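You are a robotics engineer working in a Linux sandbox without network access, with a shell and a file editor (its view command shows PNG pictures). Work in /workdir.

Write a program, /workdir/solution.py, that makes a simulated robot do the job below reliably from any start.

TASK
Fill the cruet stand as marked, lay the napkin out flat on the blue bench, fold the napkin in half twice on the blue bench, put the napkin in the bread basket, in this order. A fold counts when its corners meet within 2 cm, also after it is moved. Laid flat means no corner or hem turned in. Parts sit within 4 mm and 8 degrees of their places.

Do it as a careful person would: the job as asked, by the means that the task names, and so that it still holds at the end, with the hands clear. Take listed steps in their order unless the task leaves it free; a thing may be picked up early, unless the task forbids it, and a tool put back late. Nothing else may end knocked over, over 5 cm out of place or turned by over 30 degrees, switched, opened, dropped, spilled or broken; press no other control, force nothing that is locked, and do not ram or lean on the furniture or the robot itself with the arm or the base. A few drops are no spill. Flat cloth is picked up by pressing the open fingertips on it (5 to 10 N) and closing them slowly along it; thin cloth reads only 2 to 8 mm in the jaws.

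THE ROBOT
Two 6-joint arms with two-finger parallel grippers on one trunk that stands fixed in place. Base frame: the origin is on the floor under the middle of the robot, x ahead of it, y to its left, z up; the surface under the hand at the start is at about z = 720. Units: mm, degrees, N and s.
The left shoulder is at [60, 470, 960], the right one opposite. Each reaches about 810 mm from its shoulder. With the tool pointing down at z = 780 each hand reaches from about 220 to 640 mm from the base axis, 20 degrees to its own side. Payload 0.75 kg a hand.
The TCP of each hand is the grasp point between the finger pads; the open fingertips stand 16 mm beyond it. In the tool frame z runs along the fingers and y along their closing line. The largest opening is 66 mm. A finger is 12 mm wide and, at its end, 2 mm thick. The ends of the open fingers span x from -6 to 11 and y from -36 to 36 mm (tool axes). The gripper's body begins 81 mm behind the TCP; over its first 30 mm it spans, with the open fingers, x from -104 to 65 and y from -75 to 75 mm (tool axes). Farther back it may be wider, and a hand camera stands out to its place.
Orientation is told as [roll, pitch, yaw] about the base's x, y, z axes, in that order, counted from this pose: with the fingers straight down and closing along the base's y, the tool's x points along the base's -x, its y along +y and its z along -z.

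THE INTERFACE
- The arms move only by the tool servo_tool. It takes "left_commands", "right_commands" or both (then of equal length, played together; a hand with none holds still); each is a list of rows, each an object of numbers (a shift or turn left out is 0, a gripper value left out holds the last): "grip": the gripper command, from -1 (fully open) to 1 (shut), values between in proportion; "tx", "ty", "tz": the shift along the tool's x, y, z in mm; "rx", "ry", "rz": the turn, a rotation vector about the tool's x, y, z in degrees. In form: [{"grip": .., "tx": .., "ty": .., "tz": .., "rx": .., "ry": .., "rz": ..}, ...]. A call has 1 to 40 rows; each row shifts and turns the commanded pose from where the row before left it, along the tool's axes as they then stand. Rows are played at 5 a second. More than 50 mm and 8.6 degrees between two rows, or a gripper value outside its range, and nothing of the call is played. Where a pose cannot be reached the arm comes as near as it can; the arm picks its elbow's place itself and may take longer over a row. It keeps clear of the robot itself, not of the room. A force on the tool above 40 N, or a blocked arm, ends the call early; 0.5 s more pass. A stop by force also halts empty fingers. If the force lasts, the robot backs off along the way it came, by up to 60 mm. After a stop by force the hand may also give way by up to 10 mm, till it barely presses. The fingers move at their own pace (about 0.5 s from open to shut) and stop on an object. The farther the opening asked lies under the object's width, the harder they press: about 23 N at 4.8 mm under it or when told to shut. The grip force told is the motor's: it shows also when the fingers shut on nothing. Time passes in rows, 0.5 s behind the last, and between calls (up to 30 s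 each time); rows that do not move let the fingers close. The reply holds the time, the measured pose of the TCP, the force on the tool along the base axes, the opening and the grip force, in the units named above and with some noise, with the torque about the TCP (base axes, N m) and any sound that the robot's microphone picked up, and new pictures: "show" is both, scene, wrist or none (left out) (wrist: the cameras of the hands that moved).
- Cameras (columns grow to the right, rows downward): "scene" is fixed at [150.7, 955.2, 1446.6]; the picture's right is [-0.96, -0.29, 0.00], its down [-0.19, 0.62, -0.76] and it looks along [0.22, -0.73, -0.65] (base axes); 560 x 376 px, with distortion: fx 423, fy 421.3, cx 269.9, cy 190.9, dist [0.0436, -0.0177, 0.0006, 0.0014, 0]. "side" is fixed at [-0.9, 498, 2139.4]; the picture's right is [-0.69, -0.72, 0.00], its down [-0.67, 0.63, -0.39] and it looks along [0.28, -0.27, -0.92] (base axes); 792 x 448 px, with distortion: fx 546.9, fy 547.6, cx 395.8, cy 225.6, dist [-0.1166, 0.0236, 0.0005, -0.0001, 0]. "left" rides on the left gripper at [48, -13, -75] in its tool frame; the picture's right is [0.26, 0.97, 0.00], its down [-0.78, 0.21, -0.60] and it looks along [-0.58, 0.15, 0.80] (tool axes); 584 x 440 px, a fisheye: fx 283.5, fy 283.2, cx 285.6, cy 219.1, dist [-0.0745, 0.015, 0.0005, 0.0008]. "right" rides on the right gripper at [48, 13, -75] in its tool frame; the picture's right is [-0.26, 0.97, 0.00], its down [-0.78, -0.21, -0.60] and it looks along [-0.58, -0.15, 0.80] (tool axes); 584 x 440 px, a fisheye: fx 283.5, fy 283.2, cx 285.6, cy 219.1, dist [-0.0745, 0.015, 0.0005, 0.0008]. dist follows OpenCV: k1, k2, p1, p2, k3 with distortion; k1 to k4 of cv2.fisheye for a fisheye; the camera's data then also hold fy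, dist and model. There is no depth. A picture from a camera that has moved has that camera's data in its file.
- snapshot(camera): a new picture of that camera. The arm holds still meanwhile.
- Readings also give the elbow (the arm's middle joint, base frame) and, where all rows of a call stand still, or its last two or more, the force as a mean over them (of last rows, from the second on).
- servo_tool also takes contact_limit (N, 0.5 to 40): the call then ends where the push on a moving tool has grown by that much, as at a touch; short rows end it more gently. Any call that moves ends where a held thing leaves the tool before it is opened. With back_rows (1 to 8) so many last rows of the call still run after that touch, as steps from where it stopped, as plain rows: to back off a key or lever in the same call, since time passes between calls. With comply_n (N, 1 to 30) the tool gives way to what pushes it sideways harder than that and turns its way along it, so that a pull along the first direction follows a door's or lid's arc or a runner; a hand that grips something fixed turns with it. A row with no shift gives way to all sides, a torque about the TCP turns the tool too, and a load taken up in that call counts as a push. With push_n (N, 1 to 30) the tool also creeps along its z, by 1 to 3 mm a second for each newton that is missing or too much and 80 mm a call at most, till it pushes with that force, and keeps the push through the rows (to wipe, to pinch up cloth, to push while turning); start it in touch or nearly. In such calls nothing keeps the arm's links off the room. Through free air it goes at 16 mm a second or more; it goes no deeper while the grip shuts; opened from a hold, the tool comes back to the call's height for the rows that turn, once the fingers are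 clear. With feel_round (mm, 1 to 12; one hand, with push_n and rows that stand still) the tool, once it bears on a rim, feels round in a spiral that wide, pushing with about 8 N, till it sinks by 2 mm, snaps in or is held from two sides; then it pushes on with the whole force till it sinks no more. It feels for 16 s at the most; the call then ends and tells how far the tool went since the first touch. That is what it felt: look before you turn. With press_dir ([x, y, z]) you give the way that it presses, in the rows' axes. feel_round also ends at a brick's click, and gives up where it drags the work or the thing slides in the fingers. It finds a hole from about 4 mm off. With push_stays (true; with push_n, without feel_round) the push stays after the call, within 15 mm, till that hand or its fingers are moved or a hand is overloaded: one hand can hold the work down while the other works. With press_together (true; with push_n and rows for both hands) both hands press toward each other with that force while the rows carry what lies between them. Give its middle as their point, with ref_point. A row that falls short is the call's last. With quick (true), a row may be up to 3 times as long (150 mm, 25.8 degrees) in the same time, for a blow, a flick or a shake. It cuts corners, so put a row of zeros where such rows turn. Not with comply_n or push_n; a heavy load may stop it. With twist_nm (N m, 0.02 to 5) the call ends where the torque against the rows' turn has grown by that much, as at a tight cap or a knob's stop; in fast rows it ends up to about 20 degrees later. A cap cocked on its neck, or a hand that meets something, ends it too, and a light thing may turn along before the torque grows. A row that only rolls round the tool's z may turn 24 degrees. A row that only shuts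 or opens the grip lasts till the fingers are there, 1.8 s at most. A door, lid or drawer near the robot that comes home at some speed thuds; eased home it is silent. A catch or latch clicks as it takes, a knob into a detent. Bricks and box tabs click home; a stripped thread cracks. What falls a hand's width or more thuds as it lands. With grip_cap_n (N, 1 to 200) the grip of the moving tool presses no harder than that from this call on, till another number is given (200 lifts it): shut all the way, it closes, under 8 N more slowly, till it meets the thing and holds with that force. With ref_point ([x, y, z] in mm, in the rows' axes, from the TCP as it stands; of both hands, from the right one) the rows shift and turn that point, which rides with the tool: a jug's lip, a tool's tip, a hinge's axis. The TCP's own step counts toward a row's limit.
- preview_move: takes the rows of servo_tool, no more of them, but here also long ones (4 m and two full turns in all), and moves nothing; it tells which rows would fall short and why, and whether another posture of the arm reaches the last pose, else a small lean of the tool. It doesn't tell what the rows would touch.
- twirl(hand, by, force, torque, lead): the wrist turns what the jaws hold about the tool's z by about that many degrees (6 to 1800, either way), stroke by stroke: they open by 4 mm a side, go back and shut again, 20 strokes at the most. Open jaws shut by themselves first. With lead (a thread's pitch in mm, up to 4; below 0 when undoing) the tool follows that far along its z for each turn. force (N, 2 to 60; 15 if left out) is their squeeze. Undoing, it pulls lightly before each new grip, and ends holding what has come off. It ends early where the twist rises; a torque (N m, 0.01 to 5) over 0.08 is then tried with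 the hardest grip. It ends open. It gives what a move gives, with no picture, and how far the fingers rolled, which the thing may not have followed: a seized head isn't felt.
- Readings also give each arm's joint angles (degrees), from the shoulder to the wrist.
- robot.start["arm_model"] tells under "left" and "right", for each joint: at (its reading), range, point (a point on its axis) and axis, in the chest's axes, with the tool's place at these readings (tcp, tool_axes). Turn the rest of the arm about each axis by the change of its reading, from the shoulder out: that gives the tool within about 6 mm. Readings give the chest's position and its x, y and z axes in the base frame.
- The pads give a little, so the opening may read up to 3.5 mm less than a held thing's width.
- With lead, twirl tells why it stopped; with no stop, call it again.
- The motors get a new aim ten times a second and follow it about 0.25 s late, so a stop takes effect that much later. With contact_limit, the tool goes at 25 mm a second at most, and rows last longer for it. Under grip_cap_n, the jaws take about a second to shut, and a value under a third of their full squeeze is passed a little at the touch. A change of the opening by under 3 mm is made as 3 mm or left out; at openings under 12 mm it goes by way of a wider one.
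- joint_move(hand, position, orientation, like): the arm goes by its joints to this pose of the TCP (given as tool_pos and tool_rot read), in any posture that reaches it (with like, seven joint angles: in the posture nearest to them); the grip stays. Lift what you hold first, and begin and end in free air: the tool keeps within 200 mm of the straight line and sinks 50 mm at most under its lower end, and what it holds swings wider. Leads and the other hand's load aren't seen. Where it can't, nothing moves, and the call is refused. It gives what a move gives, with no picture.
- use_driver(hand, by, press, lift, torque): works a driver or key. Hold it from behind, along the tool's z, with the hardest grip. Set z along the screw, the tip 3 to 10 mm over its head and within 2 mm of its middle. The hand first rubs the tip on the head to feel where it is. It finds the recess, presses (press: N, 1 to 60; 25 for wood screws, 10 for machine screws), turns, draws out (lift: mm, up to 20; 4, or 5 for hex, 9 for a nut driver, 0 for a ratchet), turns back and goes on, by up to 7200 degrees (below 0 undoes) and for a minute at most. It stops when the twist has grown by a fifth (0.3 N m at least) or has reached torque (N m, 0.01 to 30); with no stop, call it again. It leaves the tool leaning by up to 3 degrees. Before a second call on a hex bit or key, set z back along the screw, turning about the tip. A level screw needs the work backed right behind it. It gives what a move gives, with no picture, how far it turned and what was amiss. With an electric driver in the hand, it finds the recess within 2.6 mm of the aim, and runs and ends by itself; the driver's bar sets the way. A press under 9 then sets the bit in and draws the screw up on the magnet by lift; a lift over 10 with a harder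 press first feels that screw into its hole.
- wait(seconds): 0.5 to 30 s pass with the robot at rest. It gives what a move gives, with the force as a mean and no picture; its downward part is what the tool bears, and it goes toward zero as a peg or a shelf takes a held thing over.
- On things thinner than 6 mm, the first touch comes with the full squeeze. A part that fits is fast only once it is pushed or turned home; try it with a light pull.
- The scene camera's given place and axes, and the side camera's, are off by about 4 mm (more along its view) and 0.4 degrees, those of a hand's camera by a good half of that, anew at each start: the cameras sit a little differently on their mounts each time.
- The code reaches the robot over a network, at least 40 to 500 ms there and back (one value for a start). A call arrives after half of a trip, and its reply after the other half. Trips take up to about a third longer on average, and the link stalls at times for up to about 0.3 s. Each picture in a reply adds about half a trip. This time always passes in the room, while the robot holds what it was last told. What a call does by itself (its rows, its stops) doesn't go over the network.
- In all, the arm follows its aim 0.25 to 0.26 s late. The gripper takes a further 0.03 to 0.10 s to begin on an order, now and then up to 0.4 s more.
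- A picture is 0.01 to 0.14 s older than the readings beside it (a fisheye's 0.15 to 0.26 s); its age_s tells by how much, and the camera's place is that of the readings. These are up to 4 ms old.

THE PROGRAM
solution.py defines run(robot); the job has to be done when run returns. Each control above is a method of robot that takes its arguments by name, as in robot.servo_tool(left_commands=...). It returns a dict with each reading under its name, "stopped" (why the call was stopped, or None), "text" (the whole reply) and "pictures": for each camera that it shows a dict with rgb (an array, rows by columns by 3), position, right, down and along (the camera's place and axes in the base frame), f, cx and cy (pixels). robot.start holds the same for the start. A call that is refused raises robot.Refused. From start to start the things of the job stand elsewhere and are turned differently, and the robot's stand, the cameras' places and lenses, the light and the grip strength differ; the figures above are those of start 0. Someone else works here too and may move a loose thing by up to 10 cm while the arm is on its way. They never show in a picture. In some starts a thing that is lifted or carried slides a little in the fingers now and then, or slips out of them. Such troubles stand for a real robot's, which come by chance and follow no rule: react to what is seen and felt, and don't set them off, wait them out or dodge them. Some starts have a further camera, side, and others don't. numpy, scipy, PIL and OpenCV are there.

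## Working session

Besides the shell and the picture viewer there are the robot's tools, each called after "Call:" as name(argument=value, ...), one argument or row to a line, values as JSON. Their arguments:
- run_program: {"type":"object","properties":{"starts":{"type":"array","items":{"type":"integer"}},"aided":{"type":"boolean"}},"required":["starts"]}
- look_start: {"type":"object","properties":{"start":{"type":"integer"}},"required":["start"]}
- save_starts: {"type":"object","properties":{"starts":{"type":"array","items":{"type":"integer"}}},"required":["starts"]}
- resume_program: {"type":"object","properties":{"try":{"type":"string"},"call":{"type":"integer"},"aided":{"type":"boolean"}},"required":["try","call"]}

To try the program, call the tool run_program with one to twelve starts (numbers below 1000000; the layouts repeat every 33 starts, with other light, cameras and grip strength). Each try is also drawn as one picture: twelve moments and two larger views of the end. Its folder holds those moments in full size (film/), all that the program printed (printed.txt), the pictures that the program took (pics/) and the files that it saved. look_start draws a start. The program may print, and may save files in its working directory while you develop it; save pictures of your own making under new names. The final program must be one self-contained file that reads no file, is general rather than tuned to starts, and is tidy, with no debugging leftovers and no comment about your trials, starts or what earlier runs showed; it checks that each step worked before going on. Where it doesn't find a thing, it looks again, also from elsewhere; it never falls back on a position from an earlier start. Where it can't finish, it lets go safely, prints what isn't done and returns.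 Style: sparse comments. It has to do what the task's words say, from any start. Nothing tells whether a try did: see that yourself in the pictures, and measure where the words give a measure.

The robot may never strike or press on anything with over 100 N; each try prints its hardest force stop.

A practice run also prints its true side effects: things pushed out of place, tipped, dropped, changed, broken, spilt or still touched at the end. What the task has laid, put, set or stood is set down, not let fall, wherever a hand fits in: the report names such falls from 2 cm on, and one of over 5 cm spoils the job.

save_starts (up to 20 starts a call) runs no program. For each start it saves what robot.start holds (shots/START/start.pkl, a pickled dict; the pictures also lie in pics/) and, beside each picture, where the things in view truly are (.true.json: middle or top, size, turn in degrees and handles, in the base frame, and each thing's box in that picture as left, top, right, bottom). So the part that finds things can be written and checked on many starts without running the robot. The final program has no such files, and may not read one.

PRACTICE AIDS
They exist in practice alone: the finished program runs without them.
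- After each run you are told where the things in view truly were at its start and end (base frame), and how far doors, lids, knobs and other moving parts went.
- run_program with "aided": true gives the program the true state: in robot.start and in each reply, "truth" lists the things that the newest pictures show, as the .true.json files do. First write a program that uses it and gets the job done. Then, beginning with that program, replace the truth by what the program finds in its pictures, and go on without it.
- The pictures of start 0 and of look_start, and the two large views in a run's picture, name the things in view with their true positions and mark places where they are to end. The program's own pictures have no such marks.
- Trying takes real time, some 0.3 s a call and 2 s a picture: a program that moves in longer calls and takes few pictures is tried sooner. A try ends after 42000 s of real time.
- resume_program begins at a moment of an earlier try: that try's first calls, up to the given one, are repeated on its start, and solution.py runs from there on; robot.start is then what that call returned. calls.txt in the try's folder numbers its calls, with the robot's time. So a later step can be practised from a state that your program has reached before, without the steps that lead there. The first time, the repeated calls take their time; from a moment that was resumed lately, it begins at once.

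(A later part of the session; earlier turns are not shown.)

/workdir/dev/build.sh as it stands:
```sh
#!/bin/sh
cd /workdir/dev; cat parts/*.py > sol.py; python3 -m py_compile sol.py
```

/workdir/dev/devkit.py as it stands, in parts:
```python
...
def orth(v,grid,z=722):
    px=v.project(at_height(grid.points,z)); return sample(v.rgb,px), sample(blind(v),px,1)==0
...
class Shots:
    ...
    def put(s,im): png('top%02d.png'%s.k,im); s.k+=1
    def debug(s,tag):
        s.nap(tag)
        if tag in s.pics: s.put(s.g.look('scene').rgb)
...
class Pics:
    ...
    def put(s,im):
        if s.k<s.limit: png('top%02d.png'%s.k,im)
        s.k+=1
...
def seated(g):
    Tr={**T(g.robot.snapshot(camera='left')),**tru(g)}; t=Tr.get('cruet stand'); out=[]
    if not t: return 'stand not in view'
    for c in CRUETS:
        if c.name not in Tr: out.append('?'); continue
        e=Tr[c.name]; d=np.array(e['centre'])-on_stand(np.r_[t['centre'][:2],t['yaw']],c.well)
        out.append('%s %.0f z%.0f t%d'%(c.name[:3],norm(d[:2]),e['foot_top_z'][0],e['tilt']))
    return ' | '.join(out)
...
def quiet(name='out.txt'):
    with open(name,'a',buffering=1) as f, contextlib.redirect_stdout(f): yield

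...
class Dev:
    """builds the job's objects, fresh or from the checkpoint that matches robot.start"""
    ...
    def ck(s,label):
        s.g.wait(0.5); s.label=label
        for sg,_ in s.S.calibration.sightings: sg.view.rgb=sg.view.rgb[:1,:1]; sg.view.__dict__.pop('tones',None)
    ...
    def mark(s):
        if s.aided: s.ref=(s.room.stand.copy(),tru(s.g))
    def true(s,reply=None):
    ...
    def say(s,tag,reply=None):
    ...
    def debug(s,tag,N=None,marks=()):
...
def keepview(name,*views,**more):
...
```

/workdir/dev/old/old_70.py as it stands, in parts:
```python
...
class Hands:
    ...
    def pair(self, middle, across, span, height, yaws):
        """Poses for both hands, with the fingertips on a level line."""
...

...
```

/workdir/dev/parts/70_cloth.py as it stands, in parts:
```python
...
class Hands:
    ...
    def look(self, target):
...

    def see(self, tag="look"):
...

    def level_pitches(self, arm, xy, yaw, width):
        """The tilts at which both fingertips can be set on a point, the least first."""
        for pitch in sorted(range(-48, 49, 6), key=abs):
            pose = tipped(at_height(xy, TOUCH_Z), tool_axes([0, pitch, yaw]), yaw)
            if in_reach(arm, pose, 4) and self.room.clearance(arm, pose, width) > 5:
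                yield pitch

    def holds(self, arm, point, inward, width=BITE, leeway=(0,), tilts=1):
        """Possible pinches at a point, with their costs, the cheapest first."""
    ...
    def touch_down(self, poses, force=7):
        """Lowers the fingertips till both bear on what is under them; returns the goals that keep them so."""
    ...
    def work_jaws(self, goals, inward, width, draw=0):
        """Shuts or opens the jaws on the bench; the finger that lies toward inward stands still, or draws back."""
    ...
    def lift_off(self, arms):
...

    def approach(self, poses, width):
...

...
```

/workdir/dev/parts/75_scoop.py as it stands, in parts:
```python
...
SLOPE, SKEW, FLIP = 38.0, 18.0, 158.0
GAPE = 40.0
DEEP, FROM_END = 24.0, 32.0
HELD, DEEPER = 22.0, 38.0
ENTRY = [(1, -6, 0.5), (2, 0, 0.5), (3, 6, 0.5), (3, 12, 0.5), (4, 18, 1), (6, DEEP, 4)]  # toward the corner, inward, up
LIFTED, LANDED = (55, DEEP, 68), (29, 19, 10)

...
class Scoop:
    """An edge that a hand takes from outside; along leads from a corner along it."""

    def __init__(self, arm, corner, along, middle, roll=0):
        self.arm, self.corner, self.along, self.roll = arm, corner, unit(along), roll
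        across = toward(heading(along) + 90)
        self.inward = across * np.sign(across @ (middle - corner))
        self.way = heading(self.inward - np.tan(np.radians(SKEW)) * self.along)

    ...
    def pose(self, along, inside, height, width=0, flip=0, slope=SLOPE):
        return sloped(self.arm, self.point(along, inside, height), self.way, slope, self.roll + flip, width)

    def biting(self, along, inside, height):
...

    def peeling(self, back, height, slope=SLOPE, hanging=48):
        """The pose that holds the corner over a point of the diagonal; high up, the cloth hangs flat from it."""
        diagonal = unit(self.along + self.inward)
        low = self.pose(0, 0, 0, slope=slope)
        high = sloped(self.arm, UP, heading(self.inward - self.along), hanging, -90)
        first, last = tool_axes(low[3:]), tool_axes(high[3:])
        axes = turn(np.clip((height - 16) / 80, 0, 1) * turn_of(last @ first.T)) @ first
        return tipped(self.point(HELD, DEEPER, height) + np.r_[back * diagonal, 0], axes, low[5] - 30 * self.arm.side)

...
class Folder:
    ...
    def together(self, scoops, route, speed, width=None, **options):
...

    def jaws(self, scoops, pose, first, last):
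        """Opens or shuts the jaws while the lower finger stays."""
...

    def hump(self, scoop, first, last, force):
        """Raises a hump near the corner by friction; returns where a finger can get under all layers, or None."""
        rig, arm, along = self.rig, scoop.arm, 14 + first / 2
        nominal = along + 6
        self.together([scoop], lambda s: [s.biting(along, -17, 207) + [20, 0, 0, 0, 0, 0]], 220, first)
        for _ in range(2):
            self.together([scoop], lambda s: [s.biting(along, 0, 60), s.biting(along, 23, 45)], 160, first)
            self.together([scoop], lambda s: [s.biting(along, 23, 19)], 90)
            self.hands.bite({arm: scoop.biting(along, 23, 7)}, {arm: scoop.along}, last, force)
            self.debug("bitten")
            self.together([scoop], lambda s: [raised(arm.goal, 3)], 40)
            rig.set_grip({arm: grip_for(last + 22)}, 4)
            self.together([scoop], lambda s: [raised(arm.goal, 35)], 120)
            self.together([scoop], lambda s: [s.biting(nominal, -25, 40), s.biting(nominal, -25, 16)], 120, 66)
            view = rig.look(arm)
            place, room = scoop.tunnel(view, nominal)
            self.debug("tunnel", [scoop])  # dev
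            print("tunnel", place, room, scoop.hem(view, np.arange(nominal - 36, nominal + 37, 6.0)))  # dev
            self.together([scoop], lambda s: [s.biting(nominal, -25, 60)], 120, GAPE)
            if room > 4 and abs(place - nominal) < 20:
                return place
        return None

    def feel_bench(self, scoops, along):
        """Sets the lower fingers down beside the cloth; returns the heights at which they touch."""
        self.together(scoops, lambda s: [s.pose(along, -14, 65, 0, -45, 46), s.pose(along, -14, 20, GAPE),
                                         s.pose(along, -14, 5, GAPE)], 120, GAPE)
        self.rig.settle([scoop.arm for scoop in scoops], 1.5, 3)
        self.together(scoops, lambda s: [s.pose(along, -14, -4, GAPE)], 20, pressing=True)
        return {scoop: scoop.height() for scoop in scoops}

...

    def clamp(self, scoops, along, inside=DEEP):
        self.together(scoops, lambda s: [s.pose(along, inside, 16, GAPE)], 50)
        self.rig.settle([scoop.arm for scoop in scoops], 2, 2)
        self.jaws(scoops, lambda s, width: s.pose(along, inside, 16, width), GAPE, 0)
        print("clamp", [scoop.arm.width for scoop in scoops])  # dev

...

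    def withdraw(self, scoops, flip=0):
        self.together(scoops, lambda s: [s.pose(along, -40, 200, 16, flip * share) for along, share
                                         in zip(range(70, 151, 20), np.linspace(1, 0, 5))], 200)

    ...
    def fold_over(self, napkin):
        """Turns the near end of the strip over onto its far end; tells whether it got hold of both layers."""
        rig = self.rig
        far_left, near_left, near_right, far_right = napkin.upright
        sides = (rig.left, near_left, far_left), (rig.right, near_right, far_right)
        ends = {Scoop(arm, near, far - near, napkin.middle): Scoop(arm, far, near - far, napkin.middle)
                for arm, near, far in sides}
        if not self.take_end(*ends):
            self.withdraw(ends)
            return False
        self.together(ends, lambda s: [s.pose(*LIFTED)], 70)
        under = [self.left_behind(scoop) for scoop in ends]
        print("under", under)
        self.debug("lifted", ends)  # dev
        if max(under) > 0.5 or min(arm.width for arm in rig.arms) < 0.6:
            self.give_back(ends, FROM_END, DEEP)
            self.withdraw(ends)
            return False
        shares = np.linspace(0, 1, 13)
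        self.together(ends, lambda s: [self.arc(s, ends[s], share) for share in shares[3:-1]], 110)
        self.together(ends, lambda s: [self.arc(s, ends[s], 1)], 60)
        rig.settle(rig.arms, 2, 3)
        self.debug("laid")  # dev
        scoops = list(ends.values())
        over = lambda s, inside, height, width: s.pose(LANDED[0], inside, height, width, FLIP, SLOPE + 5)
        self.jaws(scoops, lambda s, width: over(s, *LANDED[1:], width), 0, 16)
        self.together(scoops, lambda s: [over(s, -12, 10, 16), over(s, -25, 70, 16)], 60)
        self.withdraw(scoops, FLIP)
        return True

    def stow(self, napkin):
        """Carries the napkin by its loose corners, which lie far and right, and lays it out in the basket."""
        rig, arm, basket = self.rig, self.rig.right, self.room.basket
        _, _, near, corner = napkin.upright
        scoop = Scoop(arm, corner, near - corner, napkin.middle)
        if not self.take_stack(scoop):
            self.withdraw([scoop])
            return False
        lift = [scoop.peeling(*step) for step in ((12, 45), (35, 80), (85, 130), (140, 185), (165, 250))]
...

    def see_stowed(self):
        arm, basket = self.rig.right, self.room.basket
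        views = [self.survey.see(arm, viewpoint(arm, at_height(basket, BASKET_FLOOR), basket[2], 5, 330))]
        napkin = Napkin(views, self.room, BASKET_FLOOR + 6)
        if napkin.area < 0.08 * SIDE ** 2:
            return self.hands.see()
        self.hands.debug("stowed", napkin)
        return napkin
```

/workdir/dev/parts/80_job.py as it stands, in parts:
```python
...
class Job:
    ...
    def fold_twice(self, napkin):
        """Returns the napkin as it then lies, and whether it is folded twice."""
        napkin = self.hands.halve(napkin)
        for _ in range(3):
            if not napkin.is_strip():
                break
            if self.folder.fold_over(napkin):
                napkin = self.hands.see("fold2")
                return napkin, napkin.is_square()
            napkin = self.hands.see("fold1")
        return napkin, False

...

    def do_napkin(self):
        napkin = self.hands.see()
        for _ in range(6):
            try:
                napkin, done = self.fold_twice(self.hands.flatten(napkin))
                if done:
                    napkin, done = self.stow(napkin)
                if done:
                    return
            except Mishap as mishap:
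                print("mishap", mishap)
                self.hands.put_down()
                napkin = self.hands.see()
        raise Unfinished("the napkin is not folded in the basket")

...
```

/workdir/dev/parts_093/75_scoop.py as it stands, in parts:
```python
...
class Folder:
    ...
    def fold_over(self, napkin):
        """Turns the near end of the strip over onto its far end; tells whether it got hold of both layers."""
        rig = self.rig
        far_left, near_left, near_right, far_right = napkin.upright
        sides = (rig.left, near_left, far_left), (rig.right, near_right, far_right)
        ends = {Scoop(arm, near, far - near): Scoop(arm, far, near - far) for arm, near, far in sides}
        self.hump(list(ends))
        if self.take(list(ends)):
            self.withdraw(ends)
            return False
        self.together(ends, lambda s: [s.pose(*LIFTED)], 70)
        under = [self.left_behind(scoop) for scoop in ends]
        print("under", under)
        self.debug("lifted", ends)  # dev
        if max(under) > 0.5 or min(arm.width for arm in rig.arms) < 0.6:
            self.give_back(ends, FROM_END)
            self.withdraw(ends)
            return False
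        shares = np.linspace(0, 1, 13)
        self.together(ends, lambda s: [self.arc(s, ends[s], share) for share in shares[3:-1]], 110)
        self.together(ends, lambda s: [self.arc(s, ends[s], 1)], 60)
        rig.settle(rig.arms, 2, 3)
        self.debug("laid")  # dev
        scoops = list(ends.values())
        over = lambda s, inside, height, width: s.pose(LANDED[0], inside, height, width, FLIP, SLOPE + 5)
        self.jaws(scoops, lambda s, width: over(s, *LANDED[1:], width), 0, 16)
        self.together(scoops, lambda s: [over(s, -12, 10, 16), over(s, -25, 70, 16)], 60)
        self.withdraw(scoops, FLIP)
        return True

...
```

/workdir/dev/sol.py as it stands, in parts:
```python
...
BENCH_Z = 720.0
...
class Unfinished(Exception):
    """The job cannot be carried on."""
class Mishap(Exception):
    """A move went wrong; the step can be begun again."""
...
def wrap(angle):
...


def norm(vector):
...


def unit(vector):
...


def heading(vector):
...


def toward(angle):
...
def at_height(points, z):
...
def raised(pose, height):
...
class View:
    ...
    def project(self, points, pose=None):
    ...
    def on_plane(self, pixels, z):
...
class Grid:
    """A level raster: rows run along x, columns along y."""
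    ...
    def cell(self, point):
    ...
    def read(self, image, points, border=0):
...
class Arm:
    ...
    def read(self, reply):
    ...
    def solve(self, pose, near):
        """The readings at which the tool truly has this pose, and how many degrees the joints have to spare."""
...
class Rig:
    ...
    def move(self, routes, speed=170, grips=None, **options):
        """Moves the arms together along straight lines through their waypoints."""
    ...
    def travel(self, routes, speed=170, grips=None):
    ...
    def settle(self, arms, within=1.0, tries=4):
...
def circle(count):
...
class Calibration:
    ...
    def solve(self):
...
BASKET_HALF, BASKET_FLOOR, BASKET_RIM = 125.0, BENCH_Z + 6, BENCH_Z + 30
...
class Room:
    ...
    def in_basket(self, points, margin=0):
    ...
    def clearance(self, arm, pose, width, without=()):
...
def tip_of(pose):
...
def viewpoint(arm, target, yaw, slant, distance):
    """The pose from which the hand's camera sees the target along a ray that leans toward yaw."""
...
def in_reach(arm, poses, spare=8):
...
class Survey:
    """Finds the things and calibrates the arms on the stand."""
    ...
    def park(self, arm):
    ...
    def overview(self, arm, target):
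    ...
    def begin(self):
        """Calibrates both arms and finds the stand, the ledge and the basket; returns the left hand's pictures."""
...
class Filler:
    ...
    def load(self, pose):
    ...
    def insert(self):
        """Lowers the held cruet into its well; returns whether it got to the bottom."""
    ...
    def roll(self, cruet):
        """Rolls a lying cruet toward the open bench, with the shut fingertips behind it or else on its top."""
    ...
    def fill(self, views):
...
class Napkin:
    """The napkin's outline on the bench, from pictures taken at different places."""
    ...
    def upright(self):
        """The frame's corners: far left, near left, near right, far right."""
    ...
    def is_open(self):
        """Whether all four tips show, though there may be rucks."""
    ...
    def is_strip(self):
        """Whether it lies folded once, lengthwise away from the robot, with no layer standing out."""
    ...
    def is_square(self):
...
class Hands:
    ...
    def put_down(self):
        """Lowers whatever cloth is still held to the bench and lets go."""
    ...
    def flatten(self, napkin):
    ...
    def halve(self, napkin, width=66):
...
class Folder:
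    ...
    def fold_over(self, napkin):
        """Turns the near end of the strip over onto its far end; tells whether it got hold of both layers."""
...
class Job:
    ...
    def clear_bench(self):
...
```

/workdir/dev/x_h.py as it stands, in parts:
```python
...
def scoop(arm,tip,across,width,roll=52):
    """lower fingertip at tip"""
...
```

```bash
cd /workdir/dev; python3 - <<'E'
import re
p='parts/70_cloth.py'; s=open(p).read()
s=s.replace('''    def level_pitches(self''','''    def stereo_poses(self, arm, point):
        radial = heading(point - arm.shoulder[:2])
        aside = np.r_[85 * toward(radial + 90), 0, 0, 0, 0]
        for distance, slant in itertools.product(range(200, 400, 25), (5, 15, -5, 25, 35)):
            pose = viewpoint(arm, at_height(point, BENCH_Z), radial, slant, distance)
            if all(in_reach(arm, pose + way * aside, 6) and self.room.clearance(arm, pose + way * aside, 66) > 20
                   for way in (-1, 0, 1)):
                return pose - aside, pose + aside
        raise Mishap("the napkin could not be seen from near")

    def peer(self, points):
        """For each hand, two pictures of its point from near."""
        poses = {arm: self.stereo_poses(arm, point) for arm, point in points.items()}
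        views = {arm: [] for arm in points}
        for side in (0, 1):
            self.rig.travel({arm: [pair[side]] for arm, pair in poses.items()}, 220, {arm: -1 for arm in points})
            for arm in points:
                views[arm].append(self.rig.look(arm))
        return views

    def level_pitches(self''')
open(p,'w').write(s)
E
./build.sh
cat > x_k.py <<'E'
from devkit import *
def stereo(D,views,p,tag,oc=None,h=65):
    grid=Grid(p-h,p+h,0.5); ims=[]
    for v in views:
        im=np.ascontiguousarray((255*(orth(v,grid,721)[0]/255.)**.7).astype(np.uint8)[::-1,::-1])
        for q in (() if oc is None else oc):
            c=(np.array(grid.shape)-1-grid.cell(v.on_plane(v.project(q),721)))[::-1]
            cv2.circle(im,tuple(np.clip(c,-99,999).round().astype(int).tolist()),2,(0,255,0),-1)
        ims.append(im)
    keepview('near%02d.pkl'%D.k,*views,p=p,oc=oc,tag=tag,room=D.room); D.put(np.hstack(ims),tag)
def relax(H,tip,inward,D=52,gather=10,first=22,last=7,force=6):
    options=[e for arm in H.rig.arms for e in H.holds(arm,tip+(D+first)/2*inward,heading(inward),D,(0,),3)]
    hold=min(options,key=lambda e:e[0])[1]; arm=hold.arm; pose=hold.pose(hold.point)
    H.approach({arm:pose},D-first); H.rig.settle([arm],1.5,3)
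    H.work_jaws(H.touch_down({arm:pose},force),{arm:inward},D-last); w=arm.width
    print('  outer finger',(tip_of(arm.pose())[:2]-tip)@inward-w/2,w)
    H.work_jaws({arm:arm.goal},{arm:inward},D-last-gather); print('  gathered',w-arm.width)
    H.lift_off([arm]); return arm
def go(robot):
    D=Dev(robot); g,S,H=D.g,D.S,D.H
    N=H.see(); fl,nl,nr,fr=N.upright; oc=D.say('')
    for a,b in ((nl,nr),(fl,fr)):
        P={g.left:a+20*unit(N.middle-a),g.right:b+20*unit(N.middle-b)}
        for arm,V in H.peer(P).items(): stereo(D,V,P[arm],'flat',oc)
    D.say('peered'); S.park(g.right); D.ck('peered')
    for c in (nl,fl):
        inward=unit(N.middle-c); k=np.argmin(norm(oc[:,:2]-c)); tip=oc[k,:2]-inward*(oc[k,2]-721)**2/60; print('tip',tip,c)
        for gather in (6,12,18):
            relax(H,tip,inward,52,gather); oc=D.say('g%d'%gather)
            stereo(D,H.peer({g.left:c+20*inward})[g.left],c+20*inward,'g%d'%gather,oc)
            if oc[k,2]<726: break
E
cat > ../solution.py <<'E'
import sys; sys.path.insert(0,'/workdir/dev')
from x_k import *
def run(robot): go(robot)
E
python3 -c "import x_k"
```

```text
(no output)
```

Call:
resume_program(
  try="102_start24",
  call=428,
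  aided=true,
)

```text
start 24: the program ran to its end; ended at 748 s after 128 calls; force stops 0; side effects: cs basket was pushed out of place; picture: runs/119_start24/film.png
truly, at the start (base frame, mm): cruet stand middle [310.0, 429.0, 798.0], turned -79.0 degrees; oil flask middle [583.0, 368.0, 783.0], turned -14.0 degrees; vinegar flask middle [528.0, 151.0, 783.0], turned 104.0 degrees; salt shaker middle [390.0, 596.0, 752.0], turned -174.0 degrees; pepper shaker middle [608.0, 289.0, 752.0], turned -12.0 degrees; toothpick pot middle [489.0, 459.0, 753.0], turned 44.0 degrees; napkin middle [383.0, 70.0, 743.0], its own corners [[336.0, 69.0, 721.0], [389.0, -36.0, 723.0], [382.0, 27.0, 774.0], [378.0, 215.0, 721.0]], 21% lying open; blue bench top [390.0, 110.0, 720.0], turned -90.0 degrees; bread basket top [305.0, -210.0, 726.0], turned -90.0 degrees; bread basket middle [305.0, -210.0, 735.0], turned -90.0 degrees
truly, at the end (base frame, mm): cruet stand middle [309.0, 429.0, 798.0], turned -79.0 degrees; oil flask middle [328.0, 477.0, 791.0], turned -42.0 degrees; vinegar flask middle [345.0, 391.0, 791.0], turned -157.0 degrees; salt shaker middle [263.0, 477.0, 760.0], turned 107.0 degrees; pepper shaker middle [284.0, 367.0, 760.0], turned 23.0 degrees; toothpick pot middle [273.0, 421.0, 761.0], turned 72.0 degrees; napkin middle [473.0, 42.0, 722.0], its own corners [[612.0, 217.0, 736.0], [311.0, 184.0, 740.0], [327.0, -132.0, 721.0], [641.0, -105.0, 723.0]], 94% lying open; blue bench top [390.0, 110.0, 720.0], turned -90.0 degrees; bread basket top [383.0, -373.0, 726.0], turned -89.0 degrees; leaflet middle [769.0, 122.0, 903.0], turned -89.0 degrees; bread basket middle [383.0, -373.0, 735.0], turned -89.0 degrees
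 603 pic0 look [[621, 189, 12], [322, 158, 22], [331, -161, 1], [654, -133, 3]] 0.94 top 22 shear -1.7 312 321
   seen 0.988 [331. 331. 326. 328.] 2.4 [ 7.  5.  6. 13.] [9. 4.] [13, 12, 17, 28] 
 605  [[621, 189, 12], [322, 158, 22], [331, -161, 1], [654, -133, 3]] 0.94 top 22 shear -1.7 312 321
 618 peered [[621, 189, 12], [322, 158, 22], [331, -161, 1], [654, -133, 3]] 0.94 top 22 shear -1.7 312 321
tip [316.2 162.6] [308.8 162.9]
  outer finger 8.053068776266088 45.2
  gathered 7.700000000000003
 640 g6 [[619, 191, 13], [313, 163, 20], [331, -157, 1], [648, -129, 3]] 0.95 top 20 shear -0.9 313 321
  outer finger 9.81482716455556 44.5
  gathered 12.299999999999997
 662 g12 [[617, 194, 13], [311, 165, 20], [328, -154, 1], [645, -127, 3]] 0.95 top 20 shear -1.1 313 321
  outer finger 7.0508259722976945 45.0
  gathered 19.2
 684 g18 [[612, 198, 13], [308, 169, 20], [325, -151, 1], [640, -122, 3]] 0.95 top 20 shear -1.3 311 321
tip [613.2 199.7] [633.3 189.7]
  outer finger 12.856234624017453 44.2
  gathered 4.200000000000003
 706 g6 [[620, 207, 6], [308, 169, 20], [325, -148, 1], [640, -121, 3]] 0.95 top 20 shear -2.6 315 323
  outer finger 10.991847327239974 44.5
  gathered 12.7
 724 g12 [[621, 212, 13], [314, 176, 20], [330, -140, 1], [644, -113, 3]] 0.94 top 20 shear -2.3 312 321
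  outer finger 9.456857019810478 45.0
  gathered 18.8
 742 g18 [[621, 217, 16], [320, 184, 20], [336, -132, 1], [650, -105, 3]] 0.94 top 20 shear -1.5 309 320
```

```bash
cd /workdir/dev; cat > wide.py <<'E'
"""wide.py cols scale RUN:k,k : 2:1 pictures"""
import sys,cv2,numpy as np
cols=int(sys.argv[1]); sc=float(sys.argv[2]); ims=[]
for a in sys.argv[3:]:
    r,ks=a.split(':')
    ims+=[cv2.resize(cv2.imread('/workdir/runs/%s/top%02d.png'%(r,int(k))),(int(520*sc),int(260*sc)),interpolation=cv2.INTER_AREA) for k in ks.split(',')]
ims+=[ims[0]*0]*(-len(ims)%cols)
cv2.imwrite('/workdir/dev/o.png',np.vstack([np.hstack(ims[k:k+cols]) for k in range(0,len(ims),cols)]))
E
python3 wide.py 2 1 119_start24:1,2,3,4,7,8
```

```text
(no output)
```

View /workdir/dev/o.png

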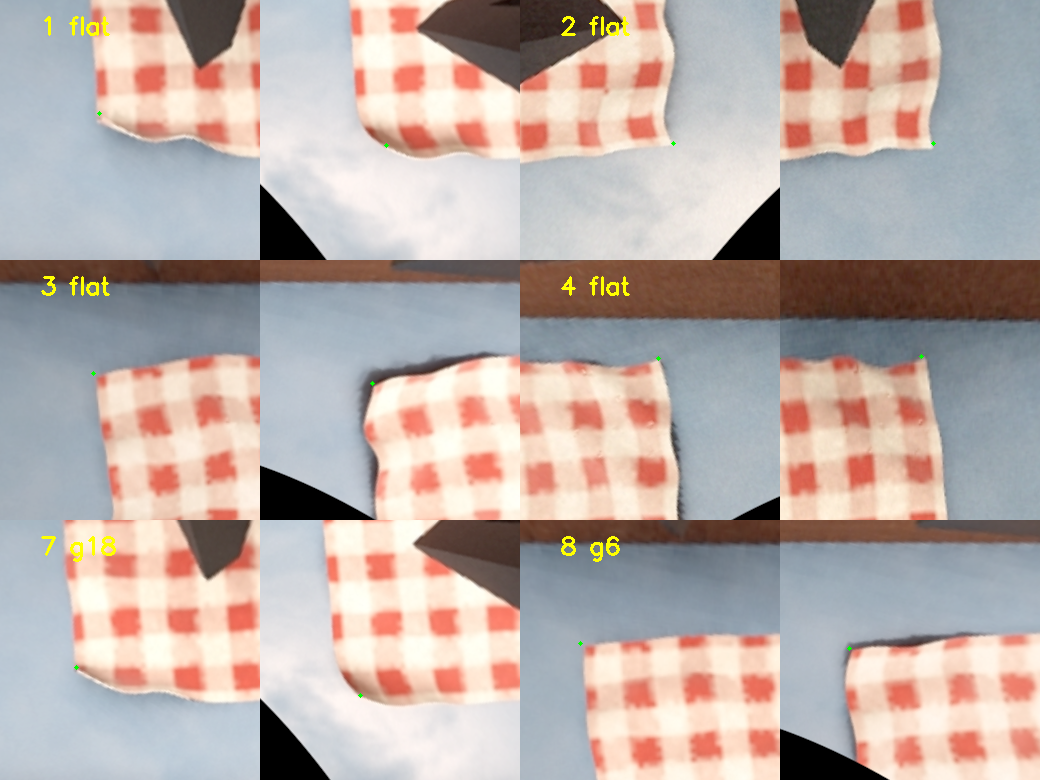

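```bash
cd /workdir/dev
python3 - <<'E'
p='parts/75_scoop.py'; s=open(p).read()
def cut(a,b,new=''):
    global s
    i=s.index(a); j=s.index(b,i); s=s[:i]+new+s[j:]
s=s.replace('''HELD, DEEPER = 22.0, 38.0
ENTRY = [(1, -6, 0.5), (2, 0, 0.5), (3, 6, 0.5), (3, 12, 0.5), (4, 18, 1), (6, DEEP, 4)]  # toward the corner, inward, up
''','''ENTRY = [(-14, 3), (-12, 1), (-6, 0.5), (0, 0.5), (6, 0.5), (12, 0.5), (18, 1), (DEEP, 4)]  # inward and up
OVER_RIM = [(-35, 85, 45), (25, 92, 45), (70, 82, 45), (110, 62, 45), (160, 40, 48)]  # past the rim, up, slope
''')
s=s.replace('''middle, roll=0):
        self.arm, self.corner, self.along, self.roll = arm, corner, unit(along), roll''','''middle, skew=SKEW):
        self.arm, self.corner, self.along, self.skew = arm, corner, unit(along), np.tan(np.radians(skew))''')
s=s.replace("self.inward - np.tan(np.radians(SKEW)) * self.along","self.inward - self.skew * self.along").replace("self.roll + flip","flip")
cut('    def peeling','    def hem')
cut('    def feel_bench','    def clamp','''    def feel_bench(self, places):
        """Sets the lower fingers down beside the cloth; returns the heights at which they touch."""
        self.together(places, lambda s: [s.pose(places[s], -14, height, GAPE) for height in (20, 5)], 120, GAPE)
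        self.rig.settle([scoop.arm for scoop in places], 1.5, 3)
        self.together(places, lambda s: [s.pose(places[s], -14, -4, GAPE)], 20, pressing=True)
        return {scoop: scoop.height() for scoop in places}

    def slide_in(self, places):
        """Leads the lower fingers under the cloth, just clear of the bench."""
        floors = self.feel_bench(places)
        for inside, height in ENTRY:
            pose = lambda s: s.pose(places[s] - s.skew * (inside + 14) / 2, inside, floors[s] + height, GAPE)
            self.together(places, lambda s: [pose(s)], 40, pressing=True)

''')
cut('    def clamp','    def withdraw','''    def clamp(self, scoops, along):
        self.together(scoops, lambda s: [s.pose(along, DEEP, 16, GAPE)], 50)
        self.rig.settle([scoop.arm for scoop in scoops], 2, 2)
        self.jaws(scoops, lambda s, width: s.pose(along, DEEP, 16, width), GAPE, 0)
        print("clamp", [scoop.arm.width for scoop in scoops])  # dev
        self.debug("clamped", scoops)  # dev

    def take_corners(self, places):
        self.together(places, lambda s: [s.pose(places[s], -14, 65, 0, -45, 46)], 120, GAPE)
        self.slide_in(places)
        self.clamp(places, FROM_END)

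    def take_end(self, creased, open_):
        """Clamps both corners of the strip's end, one under its crease and one through a hump."""
        self.together([creased], lambda s: [s.pose(46, -60, 200, 0, -45, 46)], 220, GAPE)
        place = self.hump(open_)
        if place is None:
            return False
        self.take_corners({creased: FROM_END + 8, open_: place})
        if creased.arm.width < 0.6 <= open_.arm.width:
            self.together([creased], lambda s: [s.pose(FROM_END, 0, 65, 0, -20, 46)], 100)
            self.take_corners({creased: self.hump(creased) or FROM_END + 8})
        return True

    def give_back(self, scoops, grasp):
        """Lays lifted edges down where they were."""
        self.together(scoops, lambda s: [s.pose(grasp + 4, DEEP, 22), s.pose(grasp - 2, DEEP, 9)], 60)
        self.jaws(scoops, lambda s, width: s.pose(grasp - 2, DEEP, 9, width), 0, 20)
        self.together(scoops, lambda s: [s.pose(grasp - 2, -14, 9, 20), s.pose(grasp, -25, 70, 20)], 60)

''')
s=s.replace("self.give_back(ends, FROM_END, DEEP)","self.give_back(ends, FROM_END)")
cut('    def hump','        for _ in range(2):','''    def hump(self, scoop):
        """Raises a hump near the corner by friction; returns where a finger can get under both layers, or None."""
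        rig, arm = self.rig, scoop.arm
        along, nominal, first, last = 37, 43, 46, 18
        self.together([scoop], lambda s: [s.biting(along, -17, 207) + [20, 0, 0, 0, 0, 0]], 220, first)
''')
s=s.replace("{arm: scoop.along}, last, force)","{arm: scoop.along}, last, 12)")
cut('    def stow','    def see_stowed','''    def turn_stack(self, napkin):
        """Slides the stack under the open fingertips till its crease, which lies near, faces the basket."""
        hands, arm, basket = self.hands, self.rig.right, self.room.basket
        _, left, right, _ = napkin.upright
        inward = heading(left - right) - 90
        holds = [hold for _, hold in hands.holds(arm, napkin.middle, inward - 45, 66, tilts=2)]
        hold = min(holds, key=lambda hold: abs(hold.yaw - 45) - abs(hold.pitch))
        spin, shift = wrap(basket[2] + 90 - inward), basket[:2] + 355 * toward(basket[2] + 90) - hold.point
        route = np.array([hold.pose(hold.point + share * shift, 2, share * spin, (1 - share) * hold.pitch)
                          for share in np.linspace(0, 1, 7)])
        hands.approach({arm: raised(route[0], 18)}, 66)
        self.rig.settle([arm], 2, 2)
        pressed = hands.touch_down({arm: route[0]}, 6)[arm] - route[0]
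        self.rig.move({arm: route[1:] + pressed}, 40, pressing=True)
        hands.lift_off([arm])

    def stow(self, napkin):
        """Draws the stack by its crease over the rim into the basket; tells whether it got hold of it."""
        arm, basket = self.rig.right, self.room.basket
        _, _, near, far = napkin.upright
        crease, middle = Scoop(arm, near, far - near, napkin.middle, 0), norm(far - near) / 2
        self.together([crease], lambda s: [s.pose(middle, -14, 200, GAPE)], 200, GAPE)
        self.slide_in({crease: middle})
        self.clamp([crease], middle)
        if arm.width < 1.7:
            self.give_back([crease], middle)
            return False
        rim = Scoop(arm, basket[:2] + BASKET_HALF * toward(basket[2] + 90), toward(basket[2]), basket[:2], 0)
        route = [crease.pose(middle, DEEP, 45)] + [rim.pose(0, *step[:2], slope=step[2]) for step in OVER_RIM]
        self.together([rim], lambda s: route + [s.pose(0, 186, 24, slope=58)], 70)
        self.debug("laid")  # dev
        self.jaws([rim], lambda s, width: s.pose(0, 186, 22, width, slope=62), 0, 18)
        self.together([rim], lambda s: [s.pose(0, *step, 18, slope=72) for step in ((200, 28), (210, 45), (210, 100))], 50)
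        return True

''')
open(p,'w').write(s)
p='parts/80_job.py'; s=open(p).read()
cut('        for _ in range(3):\n            if self.folder.stow','    def do_napkin','''        self.folder.turn_stack(napkin)
        for _ in range(3):
            napkin = self.hands.see("turned")
            if not napkin.is_square():
                break
            if self.folder.stow(napkin):
                napkin = self.folder.see_stowed()
                return napkin, napkin.is_square() and self.survey.room.in_basket(napkin.outline)
        return napkin, False

''')
open(p,'w').write(s)
E
./build.sh; cat ../runs/116_start31/printed.txt | cut -c1-170 | head -24; python3 - <<'E'
import sys; sys.path.insert(0,'/workdir/dev')
from devkit import *
for f in sorted(glob.glob('/workdir/runs/102_*/ck_*_room.pkl')+glob.glob('/workdir/runs/093_*/ck_*_room.pkl')):
    d=pickle.load(open(f,'rb')); print(f[14:25],d['room'].basket,round(d['room'].ledge[0]),d['room'].stand)
E
```

```text
 929 pic0 fold2 [[590, -65, 2], [592, -61, 2], [589, -53, 2], [590, -55, 6]] 0.25 top 29 gaps [4, 11, 8, 10, 7, 4]
   seen 0.243 [165. 154. 163. 171.]  [7. 4. 4. 4.] [5. 5.] [19, 18, 17, 14] 
[11, 10, 9, 9, 9, 11]
 953 turned [[490, 43, 1], [487, 47, 1], [479, 46, 2], [479, 46, 6]] 0.25 top 29 gaps [5, 11, 8, 12, 9, 4]
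 959 pic1 fold2 [[490, 43, 1], [487, 47, 1], [479, 46, 2], [479, 46, 6]] 0.25 top 29 gaps [5, 11, 8, 12, 9, 4]
   seen 0.247 [170. 166. 157. 164.]  [3. 5. 3. 2.] [3. 4.] [13, 23, 16, 12] 
[(16, 141), (-17, 12), (-15, 18), (-16, 17)]
floor 0.7868276432302537
 986 under [[490, 43, 1], [487, 47, 1], [479, 46, 2], [479, 46, 6]] 0.24 top 30 gaps [5, 11, 8, 12, 9, 4]
width 2.3
 993 shut [[490, 44, 1], [487, 47, 1], [479, 47, 2], [480, 41, 7]] 0.24 top 32 gaps [4, 11, 8, 12, 10, 7]
[(-1, 54), (21, 76), (27, 69), (32, 72), (34, 59), (34, 64), (33, 41), (30, 15)]
width 2.3 [ 385.8 -212.6  814.2]
1001 over [[467, -118, 1], [464, -117, 1], [456, -118, 1], [459, -127, 6]] 0.18 top 116 gaps [3, 10, 8, 13, 12, 10]
width 2.3 [ 383.2 -318.4  809.4]
1007 rim [[463, -202, 1], [461, -201, 1], [453, -202, 1], [455, -209, 9]] 0.21 top 110 gaps [2, 9, 8, 13, 12, 10]
width 2.3 [ 383.7 -359.8  782.5]
1012 half [[464, -223, 19], [461, -223, 17], [452, -225, 15], [458, -232, 33]] 0.23 top 83 gaps [3, 12, 9, 17, 18, 20]
width 2.3 [ 385.7 -440.9  743.6]
1017 laid [[464, -294, 10], [462, -294, 8], [455, -292, 9], [459, -307, 11]] 0.24 top 46 gaps [2, 9, 7, 13, 13, 15]
1025 off [[464, -294, 9], [462, -294, 8], [455, -292, 9], [459, -307, 11]] 0.25 top 33 gaps [2, 9, 7, 14, 13, 15]
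1036 pic9 stowed [[464, -294, 9], [462, -294, 8], [455, -292, 9], [459, -307, 11]] 0.25 top 33 gaps [2, 9, 7, 14, 13, 15]
   seen 0.257 [165. 171. 164. 169.]  [3. 3. 4. 3.] [3. 2.] [12, 13, 16, 10] 
True True
093_start19 [ 356.3 -375.2    0. ] 714 [348.8 347.5 -80.2]
093_start22 [ 404.5 -376.7    0. ] 762 [320.4 459.  -77.2]
093_start27 [ 303.3 -376.     0. ] 666 [310.2 343.1 -77.2]
102_start24 [ 389.8 -376.2    0. ] 670 [317.6 428.7 -79. ]
102_start25 [ 389.2 -372.5    0. ] 666 [306.8 342.1 -96.8]
102_start28 [ 388. -372.    0.] 718 [275.9 345.  -97. ]
102_start29 [ 391.4 -371.6    0. ] 716 [310.  388.4 -92.4]
102_start31 [ 385.2 -373.5    0. ] 716 [315.8 372.6 -88.9]
102_start32 [ 388.8 -376.6    0. ] 718 [325.4 353.  -63.7]
```

```bash
cd /workdir/dev; cat > x_e.py <<'E'
from x_k import *
import traceback
END=2150
def run(robot):
    D=Dev(robot); g,S,M,F,H,K,J=D.g,D.S,D.M,D.F,D.H,D.K,D.J; D.zooms=True; D.says=('laid','lifted','clamped','tunnel','pinched')
    now=lambda:g.reply['time_s']; flat=Napkin.is_flat; peers=[0]
    def near(N,pairs,tag):
        oc=D.true()
        for P in pairs:
            P={arm:c+20*unit(N.middle-c) for arm,c in P.items()}
            for arm,V in H.peer(P).items(): stereo(D,V,P[arm],tag,oc)
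        return oc
    def is_flat(N):
        if now()>END-150: raise Unfinished('dev time')
        if not(N.is_open() and N.area>0.965*SIDE**2): return False
        oc=D.true(); z=oc[:,2]-720; far=oc[:,0]>oc[:,0].mean()
        ok=flat(N) and z[far].max()<=13.5 and norm(oc-np.roll(oc,1,0)).min()>307
        if flat(N) or peers[0]<2:
            peers[0]+=not flat(N); fl,nl,nr,fr=N.upright; near(N,[{g.left:nl,g.right:nr},{g.left:fl,g.right:fr}],'flat')
        print('FLAT?',flat(N),ok); return ok
    Napkin.is_flat=is_flat
    worst=lambda oc:max([norm(oc[i]-oc[j]) for i in range(4) for j in range(i) if norm(oc[i]-oc[j])<150],default=999)
    with quiet():
        try:
            if D.label=='start':
                V=S.begin(); D.mark(); D.ck('begun')
                try: F.fill(V)
                finally: print('SEATED',seated(g))
                D.ck('filled'); J.clear_bench(); D.mark(); D.ck('room')
            N=H.see()
            while True:
                try:
                    N=H.halve(H.flatten(N))
                    if not .44<N.area/SIDE**2<.56: continue
                    oc=near(N,[{g.right:c} for c in N.upright[2:]],'strip'); print('RESULT fold1',round(worst(oc)),N.is_strip())
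                    if worst(oc)>24: continue
                    for _ in range(3):
                        ok=K.fold_over(N); N=H.see('fold2' if ok else 'fold1')
                        if ok or not N.is_strip(): break
                    if not ok: continue
                    oc=near(N,[{g.right:N.upright[3]}],'square'); print('RESULT fold2',round(worst(oc)),N.is_square())
                    if worst(oc)>32: continue
                    N,ok=J.stow(N); print('RESULT stow',round(worst(D.true())),ok)
                    if N.middle[1]<-200: near(N,[{g.right:N.upright[0]}],'stowed')
                except Mishap as m:
                    print('mishap',m); H.put_down(); N=H.see()
        except Exception: traceback.print_exc(file=sys.stdout)
E
cat > ../solution.py <<'E'
import sys; sys.path.insert(0,'/workdir/dev')
from x_e import run
E
cat > /tmp/t.py <<'E'
import sys; sys.path.insert(0,'/workdir/dev')
from x_e import *
d=pickle.load(open(glob.glob('/workdir/runs/116_start31/ck_*_turned.pkl')[0],'rb'))
class G(Rig):
    def __init__(s): s.arms=d['arms']; s.left,s.right=s.arms; s.t=0
    def play(s,paths,grips=None,pressing=False,**k):
        for a,p in paths.items():
            q=a.joints; sp=[];cl=[];big=0
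            for x in p:
                q2,e=a.solve(np.array(x),q); big=max(big,np.abs(q2-q).max()); q=q2; sp.append(e); cl.append(room.clearance(a,np.array(x),a.width))
            a.joints=q; a.goal=np.array(p[-1],float)
            if grips and a in grips: a.grip=np.atleast_1d(grips[a])[-1]; a.width=max(2.5,33*(1-a.grip))
            if min(sp)<8 or min(cl)<5 or big>20: print(a.name,len(p),tip_of(a.goal),q,round(min(sp)),round(min(cl)),round(big))
        s.t+=len(p)/5+.7
g=G(); S=Survey(g); S.room=room=d['room']; H=Hands(g,S); K=Folder(H); K.debug=H.debug=lambda *a:None
for f,fn in (('00',K.turn_stack),('01',K.stow)):
    e=pickle.load(open('/workdir/runs/116_start31/look%s.pkl'%f,'rb')); N=Napkin(e['views'],room); print(fn(N),g.t)
    S.go(g.right,S.overview(g.right,np.array([430.,0])))
print(H.stereo_poses(g.right,np.array([450.,-310])))
E
python3 /tmp/t.py
```

```text
right 2 [496.6   1.8 691.8] [48.6 61.6 62.7 -1.9 26.8  0.4] 8 3 1
right 2 [496.6   1.8 680.8] [48.6 63.1 61.9 -1.9 26.   0.3] 7 -8 1
right 2 [496.6   1.8 669.7] [48.6 64.7 61.1 -1.8 25.3  0.3] 5 -19 1
right 2 [496.6   1.8 658.7] [48.6 66.3 60.1 -1.8 24.7  0.3] 4 -30 1
right 18 [382.  -22.5 647.9] [ 56.3  66.8  55.4  -4.3  57.8 -77.4] 0 -37 9
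right 5 [382.  -22.5 650.9] [ 56.3  66.4  55.6  -4.3  58.  -77.4] 3 -27 0
right 3 [382.  -22.5 720.9] [ 56.3  57.5  59.1  -4.3  63.4 -77.5] 7 2 3
None 18.499999999999996
clamp [2.5]
right 47 [ 385.2 -434.5  744. ] [  26.4   31.1  118.5  319.7   51.5 -124. ] -156 21 16
right 4 [ 385.2 -442.5  746.2] [  23.3   28.6  120.6  321.5   47.7 -128. ] -147 39 4
right 10 [ 385.2 -467.1  822.8] [  13.8   12.   123.2  334.5   50.9 -150.4] -159 13 7
True 54.4
right 37 [ 330.  -127.  1077.7] [  53.3    8.5   73.4  357.2   87.6 -357.9] -183 100 6
(array([ 503.5, -383.2,  839. ,    0. ,    6.5,   22.3]), array([ 438.9, -225.9,  839. ,    0. ,    6.5,   22.3]))
```

```bash
cd /workdir/dev; python3 - <<'E'
p='parts/75_scoop.py'; s=open(p).read()
s=s.replace("toward(basket[2]), basket[:2], 0)","toward(basket[2]), napkin.middle, 0)")
s=s.replace("OVER_RIM = [(-35, 85, 45), (25, 92, 45), (70, 82, 45), (110, 62, 45), (160, 40, 48)]  # past the rim, up, slope","OVER_RIM = [(35, 85, 45), (-25, 92, 45), (-70, 82, 45), (-110, 62, 45), (-160, 40, 48)]  # before the rim, up, slope")
s=s.replace("s.pose(0, 186,","s.pose(0, -186,").replace("((200, 28), (210, 45), (210, 100))","((-200, 28), (-210, 45), (-210, 100))")
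open(p,'w').write(s)
E
./build.sh; python3 /tmp/t.py | tail -5
```

```text
right 3 [382.  -22.5 720.9] [ 56.3  57.5  59.1  -4.3  63.4 -77.5] 7 2 3
None 18.499999999999996
clamp [2.5]
True 51.599999999999994
(array([ 503.5, -383.2,  839. ,    0. ,    6.5,   22.3]), array([ 438.9, -225.9,  839. ,    0. ,    6.5,   22.3]))
```

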